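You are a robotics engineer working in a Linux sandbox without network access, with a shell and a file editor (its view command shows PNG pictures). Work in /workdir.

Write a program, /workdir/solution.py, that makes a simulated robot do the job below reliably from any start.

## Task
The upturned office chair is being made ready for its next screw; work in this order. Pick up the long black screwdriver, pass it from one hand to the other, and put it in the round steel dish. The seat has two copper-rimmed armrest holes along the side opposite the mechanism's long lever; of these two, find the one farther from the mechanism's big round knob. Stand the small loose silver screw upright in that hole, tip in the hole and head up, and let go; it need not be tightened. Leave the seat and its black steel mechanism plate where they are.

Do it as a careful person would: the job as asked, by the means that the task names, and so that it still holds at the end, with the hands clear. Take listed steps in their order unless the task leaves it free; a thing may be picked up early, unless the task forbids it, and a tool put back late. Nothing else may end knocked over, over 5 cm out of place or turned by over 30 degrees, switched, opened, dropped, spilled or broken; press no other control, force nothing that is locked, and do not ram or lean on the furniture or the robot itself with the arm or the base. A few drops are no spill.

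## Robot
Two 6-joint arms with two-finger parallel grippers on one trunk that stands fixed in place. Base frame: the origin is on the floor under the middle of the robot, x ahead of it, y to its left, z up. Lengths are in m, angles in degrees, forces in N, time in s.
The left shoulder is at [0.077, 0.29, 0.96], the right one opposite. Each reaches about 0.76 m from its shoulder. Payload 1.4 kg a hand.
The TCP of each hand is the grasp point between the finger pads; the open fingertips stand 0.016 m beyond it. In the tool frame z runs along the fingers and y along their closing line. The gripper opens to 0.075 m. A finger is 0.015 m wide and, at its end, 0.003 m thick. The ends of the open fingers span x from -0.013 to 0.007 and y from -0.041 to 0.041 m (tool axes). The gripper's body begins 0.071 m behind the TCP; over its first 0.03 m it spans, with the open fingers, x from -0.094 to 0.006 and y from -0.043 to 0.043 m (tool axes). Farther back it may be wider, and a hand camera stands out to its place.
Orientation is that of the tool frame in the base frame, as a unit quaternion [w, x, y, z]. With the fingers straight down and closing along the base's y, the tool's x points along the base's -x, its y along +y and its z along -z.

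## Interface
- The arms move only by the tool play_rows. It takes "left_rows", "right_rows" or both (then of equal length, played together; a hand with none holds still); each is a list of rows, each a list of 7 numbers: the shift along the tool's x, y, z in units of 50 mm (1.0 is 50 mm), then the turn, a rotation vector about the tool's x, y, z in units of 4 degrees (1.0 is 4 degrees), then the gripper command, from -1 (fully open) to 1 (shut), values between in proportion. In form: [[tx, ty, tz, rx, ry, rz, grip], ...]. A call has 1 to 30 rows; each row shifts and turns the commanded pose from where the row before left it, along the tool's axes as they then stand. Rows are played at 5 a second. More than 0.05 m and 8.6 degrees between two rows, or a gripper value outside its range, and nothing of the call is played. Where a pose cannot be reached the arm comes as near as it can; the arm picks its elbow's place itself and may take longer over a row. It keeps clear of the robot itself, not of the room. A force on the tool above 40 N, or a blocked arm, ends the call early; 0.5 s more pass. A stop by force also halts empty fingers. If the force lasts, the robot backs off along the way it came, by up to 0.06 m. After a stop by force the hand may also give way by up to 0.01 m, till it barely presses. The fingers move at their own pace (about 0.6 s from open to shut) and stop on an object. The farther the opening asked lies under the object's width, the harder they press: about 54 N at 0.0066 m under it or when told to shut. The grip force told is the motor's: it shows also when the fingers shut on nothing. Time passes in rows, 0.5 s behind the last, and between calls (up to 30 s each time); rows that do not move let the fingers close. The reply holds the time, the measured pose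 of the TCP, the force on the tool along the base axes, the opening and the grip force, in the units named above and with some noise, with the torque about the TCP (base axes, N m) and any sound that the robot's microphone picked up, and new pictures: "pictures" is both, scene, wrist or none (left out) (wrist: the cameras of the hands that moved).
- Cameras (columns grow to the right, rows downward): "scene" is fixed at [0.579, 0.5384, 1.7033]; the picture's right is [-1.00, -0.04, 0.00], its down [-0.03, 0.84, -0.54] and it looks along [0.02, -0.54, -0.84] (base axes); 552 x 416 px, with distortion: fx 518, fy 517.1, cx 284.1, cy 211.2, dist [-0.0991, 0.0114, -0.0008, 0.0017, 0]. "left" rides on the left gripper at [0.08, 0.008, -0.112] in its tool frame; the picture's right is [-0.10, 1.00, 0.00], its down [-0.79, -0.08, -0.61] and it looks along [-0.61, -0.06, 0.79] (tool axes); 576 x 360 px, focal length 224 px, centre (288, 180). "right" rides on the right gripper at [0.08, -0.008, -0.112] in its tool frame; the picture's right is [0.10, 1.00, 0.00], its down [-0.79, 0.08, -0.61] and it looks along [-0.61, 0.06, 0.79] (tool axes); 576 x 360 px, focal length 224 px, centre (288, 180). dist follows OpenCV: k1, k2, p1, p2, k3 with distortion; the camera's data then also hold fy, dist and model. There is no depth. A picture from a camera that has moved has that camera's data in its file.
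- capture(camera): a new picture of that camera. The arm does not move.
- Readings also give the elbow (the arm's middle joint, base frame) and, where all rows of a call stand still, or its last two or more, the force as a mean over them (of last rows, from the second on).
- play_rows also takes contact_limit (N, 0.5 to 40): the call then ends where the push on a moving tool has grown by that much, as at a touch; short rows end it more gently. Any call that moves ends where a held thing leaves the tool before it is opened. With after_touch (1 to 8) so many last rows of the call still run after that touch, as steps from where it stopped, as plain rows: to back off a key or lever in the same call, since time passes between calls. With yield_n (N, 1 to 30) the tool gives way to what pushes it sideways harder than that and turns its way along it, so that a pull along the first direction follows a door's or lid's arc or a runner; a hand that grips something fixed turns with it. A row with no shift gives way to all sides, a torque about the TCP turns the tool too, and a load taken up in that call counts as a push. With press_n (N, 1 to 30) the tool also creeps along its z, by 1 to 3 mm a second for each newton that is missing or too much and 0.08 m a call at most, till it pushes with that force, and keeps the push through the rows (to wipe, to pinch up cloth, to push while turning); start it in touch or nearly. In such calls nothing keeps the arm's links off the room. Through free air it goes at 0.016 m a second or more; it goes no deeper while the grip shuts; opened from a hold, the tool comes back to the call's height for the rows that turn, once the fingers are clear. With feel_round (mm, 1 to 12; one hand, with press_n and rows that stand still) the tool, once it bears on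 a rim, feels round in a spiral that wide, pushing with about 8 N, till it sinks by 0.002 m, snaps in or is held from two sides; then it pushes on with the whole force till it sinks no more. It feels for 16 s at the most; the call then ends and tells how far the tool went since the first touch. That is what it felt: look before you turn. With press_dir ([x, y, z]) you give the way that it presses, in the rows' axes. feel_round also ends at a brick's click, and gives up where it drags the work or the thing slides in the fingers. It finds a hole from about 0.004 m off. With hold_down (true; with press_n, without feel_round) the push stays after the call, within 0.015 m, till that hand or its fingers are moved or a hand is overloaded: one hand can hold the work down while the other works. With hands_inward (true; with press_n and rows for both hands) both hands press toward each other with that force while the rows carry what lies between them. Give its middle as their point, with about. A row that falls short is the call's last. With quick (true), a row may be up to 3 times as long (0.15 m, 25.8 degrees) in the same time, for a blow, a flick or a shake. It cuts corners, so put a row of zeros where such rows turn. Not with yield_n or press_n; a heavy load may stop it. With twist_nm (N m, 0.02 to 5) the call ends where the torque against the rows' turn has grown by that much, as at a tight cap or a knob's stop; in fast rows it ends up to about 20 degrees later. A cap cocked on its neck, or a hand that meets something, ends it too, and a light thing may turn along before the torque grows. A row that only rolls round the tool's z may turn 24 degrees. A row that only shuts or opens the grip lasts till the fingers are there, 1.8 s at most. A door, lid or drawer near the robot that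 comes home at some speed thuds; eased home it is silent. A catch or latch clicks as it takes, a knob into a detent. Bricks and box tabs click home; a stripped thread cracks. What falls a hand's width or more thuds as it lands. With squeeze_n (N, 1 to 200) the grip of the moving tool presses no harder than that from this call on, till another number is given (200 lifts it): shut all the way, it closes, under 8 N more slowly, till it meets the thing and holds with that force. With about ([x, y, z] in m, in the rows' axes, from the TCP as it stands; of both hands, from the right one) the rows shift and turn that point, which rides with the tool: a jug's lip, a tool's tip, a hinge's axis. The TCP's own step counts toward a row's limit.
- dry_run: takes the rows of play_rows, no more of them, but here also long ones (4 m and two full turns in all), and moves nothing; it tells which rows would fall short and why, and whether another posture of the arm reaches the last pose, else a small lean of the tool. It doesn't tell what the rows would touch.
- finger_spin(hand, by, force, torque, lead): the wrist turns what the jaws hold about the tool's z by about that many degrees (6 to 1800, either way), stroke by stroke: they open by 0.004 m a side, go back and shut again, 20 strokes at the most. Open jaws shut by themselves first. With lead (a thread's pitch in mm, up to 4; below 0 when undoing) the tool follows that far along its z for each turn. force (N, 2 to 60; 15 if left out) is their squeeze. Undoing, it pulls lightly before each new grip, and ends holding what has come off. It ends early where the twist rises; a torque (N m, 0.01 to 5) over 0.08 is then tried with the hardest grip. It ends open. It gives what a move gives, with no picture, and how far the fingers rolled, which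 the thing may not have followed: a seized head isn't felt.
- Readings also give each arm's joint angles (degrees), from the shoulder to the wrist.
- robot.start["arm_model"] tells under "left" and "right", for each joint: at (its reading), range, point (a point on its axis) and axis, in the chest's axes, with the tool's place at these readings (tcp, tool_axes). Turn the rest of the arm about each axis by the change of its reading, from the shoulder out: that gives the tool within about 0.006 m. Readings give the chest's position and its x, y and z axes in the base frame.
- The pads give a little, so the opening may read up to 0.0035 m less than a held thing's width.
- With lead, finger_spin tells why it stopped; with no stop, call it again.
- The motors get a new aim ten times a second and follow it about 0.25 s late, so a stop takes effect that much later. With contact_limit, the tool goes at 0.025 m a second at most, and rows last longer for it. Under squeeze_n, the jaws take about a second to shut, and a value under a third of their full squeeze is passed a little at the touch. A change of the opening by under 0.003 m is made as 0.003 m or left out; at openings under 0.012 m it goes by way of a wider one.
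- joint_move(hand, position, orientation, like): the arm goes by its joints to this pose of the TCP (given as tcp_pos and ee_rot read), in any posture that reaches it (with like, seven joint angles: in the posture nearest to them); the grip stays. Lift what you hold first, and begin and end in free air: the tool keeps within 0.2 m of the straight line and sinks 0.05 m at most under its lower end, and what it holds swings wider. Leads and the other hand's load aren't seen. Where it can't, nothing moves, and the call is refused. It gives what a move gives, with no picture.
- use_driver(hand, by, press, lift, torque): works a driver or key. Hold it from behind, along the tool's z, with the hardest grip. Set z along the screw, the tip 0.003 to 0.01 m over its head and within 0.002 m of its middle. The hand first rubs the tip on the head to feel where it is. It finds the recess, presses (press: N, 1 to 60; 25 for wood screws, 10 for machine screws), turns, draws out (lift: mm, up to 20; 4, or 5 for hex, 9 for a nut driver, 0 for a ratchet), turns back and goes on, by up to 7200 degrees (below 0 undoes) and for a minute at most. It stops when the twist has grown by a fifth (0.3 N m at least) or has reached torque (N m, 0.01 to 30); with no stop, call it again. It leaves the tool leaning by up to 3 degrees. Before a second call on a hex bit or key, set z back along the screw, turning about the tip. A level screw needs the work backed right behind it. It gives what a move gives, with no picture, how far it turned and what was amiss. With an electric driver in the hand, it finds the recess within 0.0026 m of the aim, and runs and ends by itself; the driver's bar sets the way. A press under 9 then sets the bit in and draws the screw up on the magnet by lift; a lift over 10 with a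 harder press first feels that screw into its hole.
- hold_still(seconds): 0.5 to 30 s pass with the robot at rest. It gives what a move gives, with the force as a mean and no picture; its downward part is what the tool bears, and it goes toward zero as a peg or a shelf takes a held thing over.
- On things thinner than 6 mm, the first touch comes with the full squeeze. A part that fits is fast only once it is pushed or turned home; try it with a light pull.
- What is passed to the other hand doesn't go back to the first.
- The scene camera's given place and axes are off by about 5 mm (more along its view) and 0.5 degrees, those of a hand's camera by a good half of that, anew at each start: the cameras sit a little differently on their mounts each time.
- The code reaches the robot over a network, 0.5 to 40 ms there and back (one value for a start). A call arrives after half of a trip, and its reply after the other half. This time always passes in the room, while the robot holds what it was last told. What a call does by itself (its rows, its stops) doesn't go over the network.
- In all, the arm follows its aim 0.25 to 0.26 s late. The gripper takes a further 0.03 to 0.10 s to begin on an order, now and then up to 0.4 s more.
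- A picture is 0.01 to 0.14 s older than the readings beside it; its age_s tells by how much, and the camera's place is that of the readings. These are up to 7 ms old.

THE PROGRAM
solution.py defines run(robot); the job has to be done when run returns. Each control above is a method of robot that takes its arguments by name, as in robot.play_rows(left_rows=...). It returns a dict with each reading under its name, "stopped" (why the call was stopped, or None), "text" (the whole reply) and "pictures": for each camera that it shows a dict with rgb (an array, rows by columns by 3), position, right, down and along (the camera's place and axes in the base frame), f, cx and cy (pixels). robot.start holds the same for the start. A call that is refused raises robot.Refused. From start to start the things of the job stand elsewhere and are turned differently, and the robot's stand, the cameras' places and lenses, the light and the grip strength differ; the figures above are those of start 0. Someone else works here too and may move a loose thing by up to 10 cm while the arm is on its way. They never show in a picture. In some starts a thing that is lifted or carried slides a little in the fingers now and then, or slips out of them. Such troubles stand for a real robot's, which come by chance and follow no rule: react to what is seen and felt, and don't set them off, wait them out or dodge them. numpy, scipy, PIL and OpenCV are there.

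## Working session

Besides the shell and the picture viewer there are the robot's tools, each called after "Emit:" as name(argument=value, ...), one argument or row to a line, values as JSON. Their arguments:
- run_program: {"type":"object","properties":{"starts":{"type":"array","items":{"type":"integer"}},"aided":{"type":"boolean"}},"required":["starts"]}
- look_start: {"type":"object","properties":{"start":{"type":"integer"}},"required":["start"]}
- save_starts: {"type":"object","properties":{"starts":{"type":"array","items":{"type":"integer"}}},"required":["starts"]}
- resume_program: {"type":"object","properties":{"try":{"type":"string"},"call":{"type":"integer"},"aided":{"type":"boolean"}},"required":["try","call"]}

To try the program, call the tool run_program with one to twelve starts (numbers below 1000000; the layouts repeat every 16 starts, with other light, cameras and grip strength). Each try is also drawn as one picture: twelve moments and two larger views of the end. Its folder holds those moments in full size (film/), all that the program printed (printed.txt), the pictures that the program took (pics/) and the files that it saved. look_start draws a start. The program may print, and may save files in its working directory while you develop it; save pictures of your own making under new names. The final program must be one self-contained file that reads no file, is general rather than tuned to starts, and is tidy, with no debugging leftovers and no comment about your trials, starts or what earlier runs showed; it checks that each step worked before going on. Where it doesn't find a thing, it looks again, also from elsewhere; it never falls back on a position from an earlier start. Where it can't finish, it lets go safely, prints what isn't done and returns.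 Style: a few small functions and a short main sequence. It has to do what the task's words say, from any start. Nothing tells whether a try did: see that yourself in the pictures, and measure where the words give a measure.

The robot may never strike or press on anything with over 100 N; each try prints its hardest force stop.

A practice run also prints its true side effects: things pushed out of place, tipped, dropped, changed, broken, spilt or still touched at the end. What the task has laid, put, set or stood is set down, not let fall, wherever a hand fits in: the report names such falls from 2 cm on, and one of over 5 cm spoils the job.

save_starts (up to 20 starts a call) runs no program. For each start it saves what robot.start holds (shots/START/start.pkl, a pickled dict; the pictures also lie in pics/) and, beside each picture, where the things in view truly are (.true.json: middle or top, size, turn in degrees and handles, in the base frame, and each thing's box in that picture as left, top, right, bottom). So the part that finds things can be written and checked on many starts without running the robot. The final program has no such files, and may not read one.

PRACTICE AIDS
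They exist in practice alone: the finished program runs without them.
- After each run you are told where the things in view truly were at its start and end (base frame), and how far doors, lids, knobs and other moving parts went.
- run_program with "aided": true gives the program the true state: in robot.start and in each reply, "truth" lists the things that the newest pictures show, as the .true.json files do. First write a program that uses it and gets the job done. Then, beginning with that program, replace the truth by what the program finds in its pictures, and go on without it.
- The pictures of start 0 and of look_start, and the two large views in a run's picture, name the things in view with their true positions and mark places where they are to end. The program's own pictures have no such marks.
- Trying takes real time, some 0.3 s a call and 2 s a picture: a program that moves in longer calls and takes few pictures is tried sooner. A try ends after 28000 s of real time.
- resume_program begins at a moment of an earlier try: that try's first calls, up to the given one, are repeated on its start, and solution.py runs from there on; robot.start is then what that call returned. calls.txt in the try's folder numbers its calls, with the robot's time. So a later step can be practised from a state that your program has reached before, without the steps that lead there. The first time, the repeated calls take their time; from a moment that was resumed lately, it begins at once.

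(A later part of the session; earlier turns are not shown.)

```bash
cd /workdir && cat src/g_driver.py src/h_screw.py src/i_main.py
```

```text
# ---------------------------------------------------------------- the screwdriver

HANDLE_GRIP, SHAFT_GRIP = 0.05, 0.159  # where the two hands hold it, from the butt


def grip_on_driver(station, lean, depth):
    """A tool pose in the screwdriver's frame: from above, the camera toward the tip, the fingers
    leaning toward the butt and reaching so far past the axis."""
    return turn(X * np.pi) @ hand_pose(X * station, np.pi, lean) @ shift(along(UP, depth - 0.016) + X * 0.002)


def locate_dish(room):
    """The dish, by its rim in the scene picture."""
    places = carry(room.chair.pose, grid(span(0.25, 0.005), span(0.6, 0.005), [BENCH_Z - SEAT_Z]))
    dish, fit = find_standing(dish_fit, [room.look()], places[room.beside_seat(places)])
    note("dish %.2f" % fit, check("screw dish", origin(dish) + UP * 0.022))  # DEV
    room.add("dish", origin(dish) + np.r_[ring(0.07), ring(0.07, DISH_HEIGHT)])
    return dish


def driver_in(views, room):
    return find_lying(driver_fit, views, glints(views, SEAT_Z + 0.006, room.on_seat), -5.3 * DEG, 0.145)


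def plan_pick(arm, driver, floor):
    """The most upright grip round the handle that the arm reaches, its fingertips on the floor."""
    spin, lean = grid(span(45 * DEG, 2.5 * DEG), span(40 * DEG, 5 * DEG)).T
    poses = off_floor(driver @ turn(along(X, spin)) @ grip_on_driver(HANDLE_GRIP, lean, 0.013), DRIVER.width, floor)
    merit = np.minimum(arm.ease(poses), arm.ease(shift(UP * 0.04) @ poses))
    merit -= (spin / (30 * DEG)) ** 2 + (lean / (60 * DEG)) ** 2
    note("pick spin %.0f lean %.0f merit %.2f" % (spin[merit.argmax()] / DEG, lean[merit.argmax()] / DEG, merit.max()))  # DEV
    return inv(driver) @ poses[merit.argmax()]


def pick_driver(arm, driver):
    """Take the screwdriver by its handle and lift it."""
    floor = carry(driver, X * HANDLE_GRIP)[2] - HANDLE_RADIUS
    grip, arm.opening = plan_pick(arm, driver, floor), DRIVER.opening
    arm.travel(backed(driver @ grip, 0.065))
    for distance in 0.025, 0.0:
        driver, fit = refit(driver_fit, [arm.look()], driver, shift(carry(driver, X * 0.09)), [4, 4, 0, 0, 0, 2])
        note("refit %.2f" % fit, check("black screwdriver", carry(driver, X * 0.093)))  # DEV
        if fit < 0.42:
            raise Failed("the screwdriver is no longer where it was")
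        goal = backed(driver @ grip, distance)
        arm.settle(shift(UP * sunk(goal, arm.opening, floor + 0.002)) @ goal, (2, 2, 3), 6)
    close_on(arm, DRIVER, driver, goal, floor)
    note("in hand", origin(inv(arm.held)) / MM)  # DEV


def gauge_driver(arm):
    """See how the screwdriver sits in the fingers now. Returns the views."""
    views = [arm.look(), arm.room.look()]
    driver, fit = refit(driver_fit, views, arm.pose() @ arm.held, arm.pose() @ shift(UP * 0.005), [4, 0, 4, 0, 5, 0])
    take_hold(arm, DRIVER, driver)
    note("gauged %.2f" % fit, views[0].marks_seen, origin(inv(arm.held)) / MM, check("black screwdriver", carry(driver, X * 0.093)))  # DEV
    return views


def resting_in_dish(dish, heading):
    """The screwdriver's pose with its handle on the dish's floor and its shaft over the rim."""
    return axis_frame(origin(dish) + UP * 0.029 - 0.054 * level(heading), direction(heading, np.array(7.7 * DEG)))


def plan_laying(arm, dish, grips):
    """The screwdriver's heading in the dish and the merit of each of these grips for laying it there."""
    turns = span(50 * DEG, 5 * DEG)
    headings = arm.bearing(origin(dish)) + np.pi + turns
    poses = resting_in_dish(dish, headings)[:, None] @ grips
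    merit = np.minimum(arm.ease(poses, ["dish"]), arm.ease(shift(UP * 0.1) @ poses)) - turns[:, None] ** 2 / 3
    return headings[merit.max(1).argmax()], merit.max(0)


def plan_handover(giver, taker, grip):
    """The giver's pose, low over the seat, and the taker's grip on the screwdriver there."""
    def poses(g):
        driver = axis_frame(g[..., :3], direction(g[..., 3], g[..., 4])) @ shift(-0.06 * X)
        return driver @ turn(along(X, g[..., 5])) @ inv(giver.held), driver @ turn(along(X, g[..., 6])) @ grip

    def merit(g):
        giving, taking = poses(g)
        ease = giver.ease(giving, other_q=taker.q) + taker.ease(taking, other_q=giver.solve(giving)[0])
        local = carry(inv(giver.room.chair.pose), g[:, :3])
        outside = np.maximum(np.abs(local[:, :2]) - [0.16, 0.17], 0).max(1)
        return (ease - (outside / 0.06) ** 2 - ((local[:, 2] - 0.06) / 0.03) ** 2
                - (g[:, 4] / (25 * DEG)) ** 2 - (g[:, 6] / (60 * DEG)) ** 2)

    spread = np.r_[0.07, 0.1, 0.02, DEG * np.array([30, 10, 35, 15])]
    middle = np.r_[carry(giver.room.chair.pose, [-0.18, 0.15, 0.07]), DEG * np.array([130, 0, -40, 0])]
    best = search(merit, middle + spread * np.random.default_rng(0).normal(size=(1200, 7)), spread / 3, 40)[0]
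    note("handover", carry(inv(giver.room.chair.pose), best[:3]).round(3).tolist(), (best[3:] / DEG).round(), merit(best[None]))  # DEV
    giving, taking = poses(best)
    return giving, inv(giving @ giver.held) @ taking


def hand_over(giver, taker):
    """Pass the screwdriver on, to a grip on its shaft from which it can be laid in the dish."""
    leans = np.arange(45, 72, 2) * DEG
    grips = grip_on_driver(SHAFT_GRIP, leans, 0.017)
    merit = plan_laying(taker, locate_dish(taker.room), grips)[1] - ((leans - 52 * DEG) / (30 * DEG)) ** 2
    giving, grip = plan_handover(giver, taker, grips[merit.argmax()])
    giver.travel(giving)
    giver.settle(giving, (5, 5, 5), 3)
    views = gauge_driver(giver)
    driver, taker.opening = giver.pose() @ giver.held, 0.04
    taker.travel(shift(UP * 0.035) @ backed(driver @ grip, 0.04))
    for distance in 0.025, 0.0:
        driver, fit = refit(driver_fit, views + [taker.look()], driver, driver @ shift(X * 0.1), [2, 2, 2, 0, 1.5, 1.5])
        note("for taker %.2f" % fit, "elbow %.0f" % (taker.q[2] / DEG), check("black screwdriver", carry(driver, X * 0.093)))  # DEV
        taker.settle(backed(driver @ grip, distance), (3, 3, 2.5))
    taker.grip(0, squeeze_n=200)
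    taker.grip(0)
    note("taker width", taker.width, origin(inv(driver @ grip) @ taker.pose()) / MM)  # DEV
    if not 0.004 < taker.width < 0.009:
        raise Failed(f"the {taker.side} hand missed the screwdriver's shaft")
    take_hold(taker, DRIVER, driver)
    let_go(giver, 0.03)
    rest(giver)


def lay_in_dish(arm):
    gauge_driver(arm)
    dish = locate_dish(arm.room)
    heading = plan_laying(arm, dish, inv(arm.held)[None])[0]
    arm.travel(shift(UP * 0.1) @ resting_in_dish(dish, heading) @ inv(arm.held))
    arm.move(shift(UP * 0.045) @ resting_in_dish(dish, heading) @ inv(arm.held))
    dish, fit = refit(dish_fit, gauge_driver(arm), dish, shift(origin(dish)), [4, 4, 0, 0, 0, 0])
    note("dish %.2f" % fit, check("screw dish", origin(dish) + UP * 0.022))  # DEV
    if fit < 0.5:
        arm.move(shift(UP * 0.055) @ arm.pose())
        raise Failed("the dish is no longer where it was")
    driver = resting_in_dish(dish, heading)
    arm.settle(shift(UP * 0.015) @ driver @ inv(arm.held), (2, 2, 3), 4)
    arm.settle(shift(UP * 0.001) @ driver @ inv(arm.held), (4, 4, 2.5), 3)
    let_go(arm)
    driver, fit = refit(driver_fit, [arm.look(), arm.room.look()], driver, shift(origin(dish)), [6, 6, 2, 0, 0, 6])
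    note("laid %.2f" % fit, check("black screwdriver", carry(driver, X * 0.093)))  # DEV
    if fit < 0.4:
        raise Failed("the screwdriver is not to be seen in the dish")

# ---------------------------------------------------------------- the screw

FLANGE_IN_HAND = MM * np.array([-1, 0, 9])
SEATED = 0.0045  # how deep the tip stands in the hole


def standing(tip, heading, lean=0.0):
    """The screw's pose on its tip, its head leaning toward the heading."""
    return shift(tip) @ turn(along(UP, heading)) @ turn(along(Y, lean - np.pi / 2))


def grip_on_screw(tilt):
    """A tool pose in the screw's frame, with the flange between the fingertips."""
    return turn(Y * np.pi / 2) @ hand_pose(UP * FLANGE_AT, 0, tilt) @ shift(-FLANGE_IN_HAND)


def screw_in_hole(views, hole):
    """The pose of a screw in the hole, by its head, and the sum of its fits."""
    places = hole + grid(span(0.007, MM), span(0.007, MM), [-SEATED])
    upright, merit = find_standing(head_fit, views, places)
    aside = origin(upright) - hole + UP * SEATED
    lean = np.arctan(max(norm(aside) - MM, 0) / 0.011)
    return standing(hole + aside - UP * SEATED - FLANGE_AT * np.sin(lean) * unit(aside), heading_of(aside), lean), merit


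def screw_in(views, room):
    """The screw standing on the seat, lying on it, or in the hole; and the sum of its fits."""
    for view in views:
        view.hide(room.chair.marks[len(HOLES):][:len(PLATE_SCREWS)])
    found = [find_standing(screw_fit, views, glints(views, SEAT_Z + 0.018, room.on_seat) - UP * 0.018),
             find_lying(screw_fit, views, glints(views, SEAT_Z + 0.0064, room.on_seat), 13 * DEG, FLANGE_AT),
             screw_in_hole(views, room.chair.target_hole())]
    note("screw", *["%.2f" % f[1] for f in found], [v.marks_seen for v in views[:2]], check("loose screw", carry(max(found, key=lambda guess: guess[1])[0], X * 0.0103)))  # DEV
    screw, fit = max(found, key=lambda guess: guess[1])
    if fit > 1.2:
        room.add("screw", carry(screw, [[0, 0, 0], X * FLANGE_AT]), FLANGE_WIDTH / 2)
    return screw, fit


def plan_screw(arms, screw, hole):
    """The arm, its grip on the screw, and its heading at the hole."""
    tilts, spins = np.arange(36, 72, 2) * DEG, np.arange(0, 360, 5)[:, None] * DEG
    plans = []
    for arm in arms:
        def ease(poses, place):
            return arm.ease(poses, ["screw"]) - 1.7 * (poses[..., :3, 2] @ level(arm.bearing(place) + np.pi / 2)) ** 2

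        deep = screw @ turn(along(X, spins)) @ grip_on_screw(tilts)
        picks = off_floor(deep, FLANGE_WIDTH, SEAT_Z)
        picking = ease(picks, origin(screw)) - (norm(origin(picks - deep), axis=-1) / 0.0035) ** 4
        headings = arm.bearing(hole) + span(40 * DEG, 5 * DEG)
        placing = ease(standing(hole, headings[:, None]) @ grip_on_screw(tilts), hole)
        merit = picking.max(0) + placing.max(0) - ((tilts - 48 * DEG) / (25 * DEG)) ** 2
        k = merit.argmax()
        note(arm.side, "merit %.2f tilt %.0f" % (merit[k], tilts[k] / DEG))  # DEV
        plans.append((merit[k], arm, inv(screw) @ picks[picking[:, k].argmax(), k], headings[placing[:, k].argmax()]))
    return max(plans, key=lambda plan: plan[0])[1:]


def pick_screw(arm, screw, grip):
    """Take the screw by its flange and lift it."""
    arm.opening, fit_of = LOOSE_SCREW.opening, screw_fit if screw[2, 3] > SEAT_Z - 0.002 else head_fit
    arm.travel(shift(UP * 0.055) @ screw @ grip)
    for spread, height, within in (2.5, 0.022, (2, 2, 3)), (1.2, 0, (1.2, 1.2, 1.2)):
        view = arm.look()
        screw, fit = refit(fit_of, [view], screw, shift(origin(screw)), [spread, spread, 0.6 * (not height), 0, 0, 0])
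        note("refit %.2f" % fit, view.marks_seen, check("loose screw", carry(screw, X * 0.0103)))  # DEV
        if fit < (0.5 if height else 0.3):
            raise Failed("the screw is no longer where it was")
        goal = shift(UP * height) @ screw @ grip
        arm.settle(shift(UP * sunk(goal, arm.opening, SEAT_Z + MM)) @ goal, within, 14, FLANGE_IN_HAND)
    del arm.room.boxes["screw"]
    close_on(arm, LOOSE_SCREW, screw, goal, SEAT_Z)


def gauge_screw(arm, hole, heading):
    """Find how the screw sits in the fingers, looking at it against the wall."""
    lean = min(np.arccos(-arm.held[2, 0]) - 72 * DEG, 0)
    arm.travel(standing(hole + UP * 0.05, heading, lean) @ inv(arm.held))
    view = View(arm.picture(), hole, arm.pose() @ arm.mount)
    view.side = arm.side  # DEV
    view.hide(arm.fingers())
    screw = arm.pose() @ arm.held
    screw, fit = refit(held_screw_fit, [view], screw, screw @ shift(X * FLANGE_AT), [1.5, 0.5, 0.5, 0, 3, 3])
    note("held %.2f" % fit, origin(inv(arm.pose()) @ screw) / MM, rotvec(inv(arm.pose() @ arm.held) @ screw) / DEG)  # DEV
    arm.held = inv(arm.pose()) @ screw


def tip_of(arm):
    return origin(arm.pose() @ arm.held)


def tip_to(arm, height, pace=1.0):
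    arm.nod(height - tip_of(arm)[2], origin(arm.held), pace)


def tap(arm, place):
    """Set the tip down lightly on a place, from just above. Returns where it landed and its height."""
    arm.relax()
    for _ in range(4):
        if tip_of(arm)[2] < place[2] + 0.004:
            tip_to(arm, place[2] + 0.007)
    for left in range(5, -1, -1):
        slopes = arm.slopes(origin(arm.held))[1]
        way, tip = slopes @ SHOULDER, tip_of(arm)
        landing = tip + way * (place[2] - tip[2]) / way[2]
        if not left or norm(landing - place) < 0.6 * MM:
            break
        arm.advance(0.7 * (1 - SHOULDER) * damped(slopes * [1, 1, 0, 1, 0, 0], place - landing, 1e-6))
    tip_to(arm, place[2] - 0.006, 0.15)
    return landing, tip_of(arm)[2]


def feel_for_hole(arm, hole):
    """Tap where the hole most likely is, till the tip sinks in. Dragging would turn the screw in the fingers."""
    axes = rot(UP * arm.bearing(hole))
    rim = tap(arm, hole + axes @ [0, 0.006, 0])[1]
    note("rim %.1f" % ((rim - hole[2]) / MM))  # DEV
    offsets = grid(span(0.007, 0.25 * MM), span(0.004, 0.25 * MM), [0])
    odds = np.exp(-norm(offsets / [0.002, MM, 1], axis=1) ** 2 / 2)
    places = hole + (offsets + [-0.0015 - 1.5 * (rim - hole[2]), 0, rim - hole[2]]) @ axes.T
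    trace = []  # DEV
    for _ in range(12):
        catches = np.exp(-(norm(places[:, None] - places[::7], axis=-1) / MM) ** 4)
        landing, height = tap(arm, places[::7][np.argmax(odds @ catches)])
        trace.append(np.r_[((landing - hole) @ axes)[:2], height - hole[2]] / MM)  # DEV
        if height < rim - 0.002:
            tip_to(arm, rim - 0.009, 0.15)
            note("in", *trace, (tip_of(arm) - hole) @ axes / MM)  # DEV
            if tip_of(arm)[2] < rim - 0.0033:
                return True
        else:
            rim += 0.5 * (height - rim)
        odds *= 1 - 0.85 * np.exp(-(norm((places - landing)[:, :2], axis=1) / MM) ** 4)
    note("missed", *trace)  # DEV
    return False


def stand_in_hole(arm, hole, heading):
    for _ in range(4):
        gauge_screw(arm, hole, heading)
        for height in 0.03, 0.012:
            arm.move(standing(hole + UP * height, heading) @ inv(arm.held))
            marks = arm.look().marks_seen
            note("over", marks, check("loose screw", carry(arm.pose() @ arm.held, X * 0.0103)))  # DEV
        arm.settle(standing(hole + UP * 0.007, heading) @ inv(arm.held), (3, 3, 2.5), 4, origin(arm.held))
        if feel_for_hole(arm, hole):
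            note("lean %.1f" % (np.arccos((arm.pose() @ arm.held)[2, 0]) / DEG), check("loose screw", carry(arm.pose() @ arm.held, X * 0.0103), True))  # DEV
            return let_go(arm)
        arm.relax()
        tip_to(arm, hole[2] + 0.015)
    raise Failed("the screw does not go into the hole")

# ---------------------------------------------------------------- the job

def locate(arms, finder, name):
    """Search the seat from both hands, also from elsewhere. The screw is noted, to be kept clear of."""
    room = arms[0].room
    for place in carry(room.chair.pose, [[-0.14, 0.12, 0], [-0.14, -0.05, 0], [-0.06, 0.2, 0], [-0.1, -0.17, 0]]):
        views = survey(arms, place)
        pose, fit = finder(views, room)
        if name == "screwdriver": note("driver %.2f" % fit, [round(float(driver_fit(v, pose[None])[0]), 2) for v in views], check("black screwdriver", carry(pose, X * 0.093)))  # DEV
        if finder is not screw_in:
            screw_in(views, room)
        if fit > 1.2:
            rest(*arms)
            return pose
    raise Failed(f"the {name} was not found")


def pass_driver(left, right):
    if not right.part:
        pick_driver(right, locate((left, right), driver_in, "screwdriver"))
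    hand_over(right, left)


def stow_driver(left, right):
    if not left.part:
        pick_driver(left, locate((left, right), driver_in, "screwdriver"))
    lay_in_dish(left)


def stand_screw(*arms):
    hole = arms[0].room.chair.target_hole()
    screw = locate(arms, screw_in, "screw")
    arm, grip, heading = plan_screw(arms, screw, hole)
    pick_screw(arm, screw, grip)
    stand_in_hole(arm, hole, heading)
    screw, fit = screw_in_hole(survey(arms, hole), hole)
    note("stands %.2f" % fit, "lean %.0f" % (np.arccos(screw[2, 0]) / DEG), (carry(screw, X * FLANGE_AT) - hole) / MM, check("loose screw", carry(screw, X * 0.0103)))  # DEV
    if fit < 1.2 or screw[2, 0] < np.cos(10 * DEG):
        raise Failed("the screw does not stand upright in the hole")


def persist(step, arms, tries=5):
    """Try a step till it works. Between tries, empty hands draw back."""
    for left in range(tries - 1, -1, -1):
        try:
            return step(*arms)
        except Failed as trouble:
            note("FAILED", trouble)  # DEV
            if not left:
                raise
        for arm in arms:
            if not arm.part:
                let_go(arm, 0.03)
                rest(arm)


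def run(robot):
    try:
        room = Room(robot)
        getattr(robot, "hook", id)(room)  # DEV
        arms = left, right = Arm(robot, "left", room), Arm(robot, "right", room)
        left.other, right.other = right, left
        align_camera(right)
        align_camera(left)
        locate_dish(room)
        for step in pass_driver, stow_driver, stand_screw:
            persist(step, arms)
        rest(*arms)
    except (Failed, robot.Refused) as trouble:
        print("Not done:", trouble)
```

```bash
cd /workdir && cat dev.py devdriver.py build.py fits.py crop.py lg.py tt.py taps.py; ls runs; cat runs/026_start10/notes.txt
```

```text
import pickle, numpy as np
np.set_printoptions(precision=1,suppress=True,linewidth=220)
class Rec:
    """logging proxy"""
    def __init__(s,robot): s._r=robot; s.start=robot.start; s.Refused=robot.Refused; s.log=[('start',{},robot.start)]; s.notes=[]; s.views=[]
    def __getattr__(s,n):
        f=getattr(s._r,n)
        def call(**k):
            o=f(**k); s.log.append((n,k,o)); s.last=o
            if o.get('stopped'): print('STOP call',len(s.log)-1,n,o['stopped'])
            return o
        return call
    def hook(s,room): hook(s,room)
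    def save(s): pickle.dump((s.log,s.notes),open('log.pkl','wb'))
import sol
def true(robot,chair,name):
    for n,k,o in robot.log[::-1]:
        T={t['name']:t for t in o.get('truth') or []}
        if name in T:
            c=np.array([t for t in robot.start['truth'] if t['name']=='chair seat'][0]['centre']); c[2]=sol.SEAT_Z
            return sol.carry(chair.pose,np.array(T[name]['centre'])-c),T[name].get('tilt')

def hook(robot,room):
    def check(name,place,now=False):
        for n,k,o in robot.log[::-1]:
            if o.get('pictures') or now:
                T={t['name']:t for t in o.get('truth') or []}
                if name not in T: return '(no truth)'
                c=np.array([t for t in robot.start['truth'] if t['name']=='chair seat'][0]['centre']); c[2]=sol.SEAT_Z
                return 'err %s tilt %s'%((place-sol.carry(room.chair.pose,np.array(T[name]['centre'])-c))*1000,T[name].get('tilt'))
    sol.check=check
    sol.note=lambda *w: print('[%d]'%(len(robot.log)-1),*w,file=open('notes.txt','a'))
    import cv2,os
    os.makedirs('fits',exist_ok=True)
    def edges(view,pose,samples):
        s,radius,way=samples.T[...,None]; axis=pose[:3,0]; middle=sol.origin(pose)+s*axis; sight=middle-view.pos
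        side=sol.unit(np.cross(axis,sight)); normal=np.cross(sol.unit(sight),side)*np.cos(way)+side*np.sin(way)
        return view.project(middle+radius*sol.unit(normal-(normal*axis).sum(-1,keepdims=True)*axis))
    count=[0]
    def draw(fit,views,pose,prior=None):
        if pose is None: return
        S={'driver_fit':np.r_[sol.HANDLE,sol.SHAFT],'dish_fit':sol.DISH_RIM,'head_fit':sol.HEAD}.get(fit.__name__,sol.SCREW)
        for v in views:
            e=edges(v,pose,S); h,w=v.gray.shape; ec=np.clip(e,0,[w,h]); c=(ec.min(0)+ec.max(0))/2; half=int(max(np.ptp(ec,axis=0).max()/2+12,28))
            k=340/(2*half+1); im=cv2.resize(cv2.getRectSubPix((255*(v.rgb/255)**0.65).astype(np.uint8),(2*half+1,)*2,tuple(map(float,c))),(340,340),interpolation=cv2.INTER_CUBIC)
            for P,col in ([(edges(v,prior,S),(0,120,255))] if prior is not None else [])+[(e,(255,0,0))]:
                for p in P: cv2.circle(im,tuple(np.int32(np.clip((p-c+half+.5)*k,-999,999))),1 if col[0]==0 else 2,col,-1)
            if hasattr(v,'side'): im=im[::-1,::-1].copy()
            cv2.putText(im,'%d %s %.2f'%(len(robot.log)-1,getattr(v,'side','scene'),fit(v,pose[None])[0]),(3,14),0,0.5,(255,255,0))
            cv2.imwrite('fits/%02d.png'%count[0],im[:,:,::-1]); count[0]+=1
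    def wrap(name):
        f=getattr(sol,name)
        def g(fit,views,*a,**k):
            r=f(fit,views,*a,**k); draw(fit,views,r[0],a[0] if name=='refit' else None); return r
        setattr(sol,name,g)
    for n in ('refit','find_lying','find_standing'): wrap(n)
import sys; sys.path.insert(0,'/workdir')
import dev, sol
def run(robot):
    robot=dev.Rec(robot)
    try: sol.run(robot)
    finally: robot.save()
import glob,re,sys
s=''.join(open(f).read() for f in sorted(glob.glob('/workdir/src/*.py')))
open('/workdir/sol.py','w').write(s)
if 'final' in sys.argv:
    open('/workdir/solution.py','w').write(''.join(l for l in s.splitlines(True) if '# DEV' not in l))
import sys,cv2,numpy as np,glob
# fits.py runprefix first last
F=sorted(glob.glob(f'runs/{sys.argv[1]}/fits/*.png') or glob.glob(f'runs/{sys.argv[1]}*/fits/*.png'),key=lambda f:int(f.split('/')[-1][:-4]))
print(len(F)); F=F[int(sys.argv[2]):int(sys.argv[3]) if len(sys.argv)>3 else None]
ims=[cv2.imread(f) for f in F]; cols=min(5,len(ims))
while len(ims)%cols: ims.append(np.zeros_like(ims[0]))
cv2.imwrite('viz/m.png',np.vstack([np.hstack(ims[i:i+cols]) for i in range(0,len(ims),cols)]))
import sys,cv2,numpy as np,glob,pickle
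# crop.py run cols scale half  call[:cx:cy] ...   (wrist pictures rotated by 180 deg so that up is up)
run,cols,sc,hf=sys.argv[1],int(sys.argv[2]),float(sys.argv[3]),int(sys.argv[4]);ims=[]
log,_=pickle.load(open(glob.glob(f'runs/{run}*/log.pkl')[0],'rb'))
for a in sys.argv[5:]:
    n,*c=a.split(':'); cx,cy=map(int,c) if c else (288,145)
    for cam,p in log[int(n)][2]['pictures'].items():
        im=(255*(p['rgb'][:,:,::-1]/255.)**0.7).astype(np.uint8)
        im=cv2.getRectSubPix(im,(2*hf+1,2*hf+1),(cx,cy)) if hf else cv2.resize(im,(576,360))
        if cam!='scene': im=im[::-1,::-1]
        im=cv2.resize(im,None,fx=sc,fy=sc,interpolation=cv2.INTER_CUBIC); cv2.putText(im,n+cam,(3,16),0,0.55,(0,255,255),1);ims.append(im)
while len(ims)%cols: ims.append(np.zeros_like(ims[0]))
cv2.imwrite('viz/m.png',np.vstack([np.hstack(ims[i:i+cols]) for i in range(0,len(ims),cols)]))
import sys,pickle,glob,numpy as np
np.set_printoptions(precision=1,suppress=True,linewidth=220)
log,_=pickle.load(open(glob.glob(f'runs/{sys.argv[1]}/log.pkl')[0],'rb'))
for i in range(int(sys.argv[2]),int(sys.argv[3])+1):
    n,k,o=log[i]
    h=[s for s in('left','right') if s+'_rows' in k] or ([k['hand']] if 'hand' in k else [])
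    if not h: print(i,n); continue
    h=h[0]; R=np.array(k.get(h+'_rows',[[0]*7]))
    print(i,h[0],len(R),'d',R[:,:3].sum(0)*50,'p',np.array(o[h+'_tcp_pos'])*1000,'q',np.array(o[h+'_joint angles'])[[0,1,3,4,5,6]],'F',np.array(o[h+'_ft_force']),'w %.1f'%(o[h+'_grip_width']*1000),'t',o['t'],o['stopped'] or '')
    if len(sys.argv)>4: print(o['text'][:int(sys.argv[4])])
import sys,pickle,glob,numpy as np
# tt.py run name [a b]: truth of a thing along the calls
log,_=pickle.load(open(glob.glob(f'runs/{sys.argv[1]}/log.pkl')[0],'rb'))
a,b=(int(sys.argv[3]),int(sys.argv[4])) if len(sys.argv)>3 else (0,9999)
last=None
for i,(n,k,o) in enumerate(log):
    if not a<=i<=b: continue
    for t in o.get('truth') or []:
        if t['name']==sys.argv[2]:
            d=(t['centre'],t.get('tilt'),t.get('turn',t.get('yaw')))
            if d!=last: print(i,bool(o.get('pictures')),d)
            last=d
import sys,pickle,glob,numpy as np
np.set_printoptions(precision=1,suppress=True,linewidth=220)
log,_=pickle.load(open(glob.glob(f'runs/{sys.argv[1]}/log.pkl')[0],'rb'))
c=np.array([t for t in log[0][2]['truth'] if t['name']=='chair seat'][0]['centre']); c[2]=.82
hole=c+[-.1933,.098,0]
for i in range(int(sys.argv[2]),int(sys.argv[3])+1):
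    n,k,o=log[i]
    h=[s for s in('left','right') if s+'_rows' in k]
    if not h: continue
    h=h[0]; R=np.array(k[h+'_rows'])
    T=[t for t in o['truth'] if t['name']=='loose screw']
    if len(sys.argv)>4 and len(R)<int(sys.argv[4]): continue
    print(i,len(R),'tcp',(np.array(o[h+'_tcp_pos'])-hole)*1000,'q',np.array(o[h+'_joint angles'])[[0,1,3,4,5,6]],'F',np.array(o[h+'_ft_force']),*([(np.array(T[0]['centre'])-hole)*1000,T[0].get('tilt'),T[0].get('foot_top_z')] if T else []))
002_start0
003_start11
003_start4
005_start11
006_start11
007_start13
007_start2
008_start13
009_start2
010_start2
011_start13
011_start2
012_start13
013_start0
013_start1
013_start3
013_start5
014_start0
015_start0
016_start14
017_start14
018_start14
019_start14
020_start14
021_start14
022_start14
023_start1
023_start5
023_start8
024_start0
024_start10
024_start11
024_start2
024_start3
024_start4
024_start6
024_start7
025_start2
026_start0
026_start10
[2] right mount [-3.2  1.9  0.1] [0.99, 0.96]
[4] left mount [-5.9  5.1 -1.5] [0.98, 0.95]
[5] dish 0.82 err [ 0.7 -0.7  0. ] tilt 1
[10] driver 2.00 [0.66, 0.86, 0.48] err [-0.1  1.4 -0.2] tilt 5
[10] screw 1.81 1.67 0.98 [7, 8] err [ 0.6 -0.2  0.3] tilt 0
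[12] pick spin -25 lean 5 merit -0.73
[14] refit 0.69 err [-0.2 -0.4 -0.2] tilt 5
[16] refit 0.59 err [-0.7 -0.6 -0.2] tilt 5
[20] gripped 0.0331 off [0.1 1.6 1.8] elbow 64
[22] SHORT stopped in row 5 (right hand): the held thing left the tool; the commanded pose is now the measured one []
[22] FAILED the screwdriver slipped out of the right hand
[30] SHORT None ["row 25 (row 25: the arm would meet the robot's body; short by 0.021 m and 3.0 degrees)"]
[35] driver 1.95 [0.74, 0.78, 0.43] err [ 0.9  2.6 -0.2] tilt 90
[35] screw 1.71 1.66 1.31 [10, 12] err [0.5 0.5 0.3] tilt 0
[37] pick spin -25 lean 0 merit -0.78
[39] refit 0.71 err [ 0.9  0.1 -0.2] tilt 90
[41] refit 0.60 err [-0.1  0.2 -0.2] tilt 90
[45] gripped 0.0331 off [-0.2  0.7  1.3] elbow 59
[47] in hand [51.8  0.  -7.2]
[48] dish 0.82 err [ 0.7 -0.3  0. ] tilt 1
[48] handover [-0.156, 0.057, 0.06] [140.  -0. -66.   0.] [-0.5]
[53] gauged 0.50 4 [50.3  0.  -8.7] err [-0.8 -0.1 -0.6] tilt 50
[55] for taker 0.51 elbow 69 err [ 0.5  0.9 -1.6] tilt 50
[58] for taker 0.59 elbow 71 err [ 0.2  0.5 -1.4] tilt 50
[64] taker width 0.0048 [ 2.8 -0.2  1.6]
[70] gauged 0.32 12 [163.2   0.    6.8] err [ 2.  -2.  -0.3] tilt 50
[71] dish 0.82 err [0.7 0.3 0. ] tilt 1
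[75] gauged 0.35 0 [164.6   0.    8.3] err [2.7 0.2 3.4] tilt 49
[75] dish 0.57 err [-0.8  0.2  0. ] tilt 1
[86] laid 0.66 err [-1.3  0.6  0.1] tilt 45
[91] screw 1.82 1.46 1.31 [10, 9] err [0.3 0.6 0.3] tilt 0
[93] left merit -0.52 tilt 64
[93] right merit -0.00 tilt 48
[95] refit 0.87 10 err [-1.2 -0.4  0.3] tilt 0
[98] refit 0.77 8 err [-1.2 -0.7  0.2] tilt 0
[102] gripped 0.0118 off [ 0.2  0.  -0.1] elbow 107
[106] held 0.66 [11.3  0.6 20. ] [ 0.  -0.7 -0.4]
[108] over 7 err [-0.4 -0.6 -0.4] tilt 2
[110] over 6 err [ 0.1 -0.6  0.3] tilt 2
[117] rim 0.0
[187] in [-2.4  0.5 -0.3] [-0.9  0.4 -0.4] [-2.1 -0.6 -0.3] [ 0.8 -0.5 -0.5] [-4.1 -0.  -0.5] [ 2.3 -0.3 -0.2] [-1.1 -0.4 -0.7] [ 1.4  1.4 -0.3] [ 0.3  1.  -0.5] [-3.9 -0.4 -0.6] [-0.4 -1.2 -4.7] [-0.4 -1.7 -5. ]
[187] lean 1.4 err [ 1.  -1.6 -0.7] tilt 0
[195] stands 2.71 lean 0 [ 0.  -0.6 12.1] err [ 0.7 -0.6 -0.2] tilt 0
```

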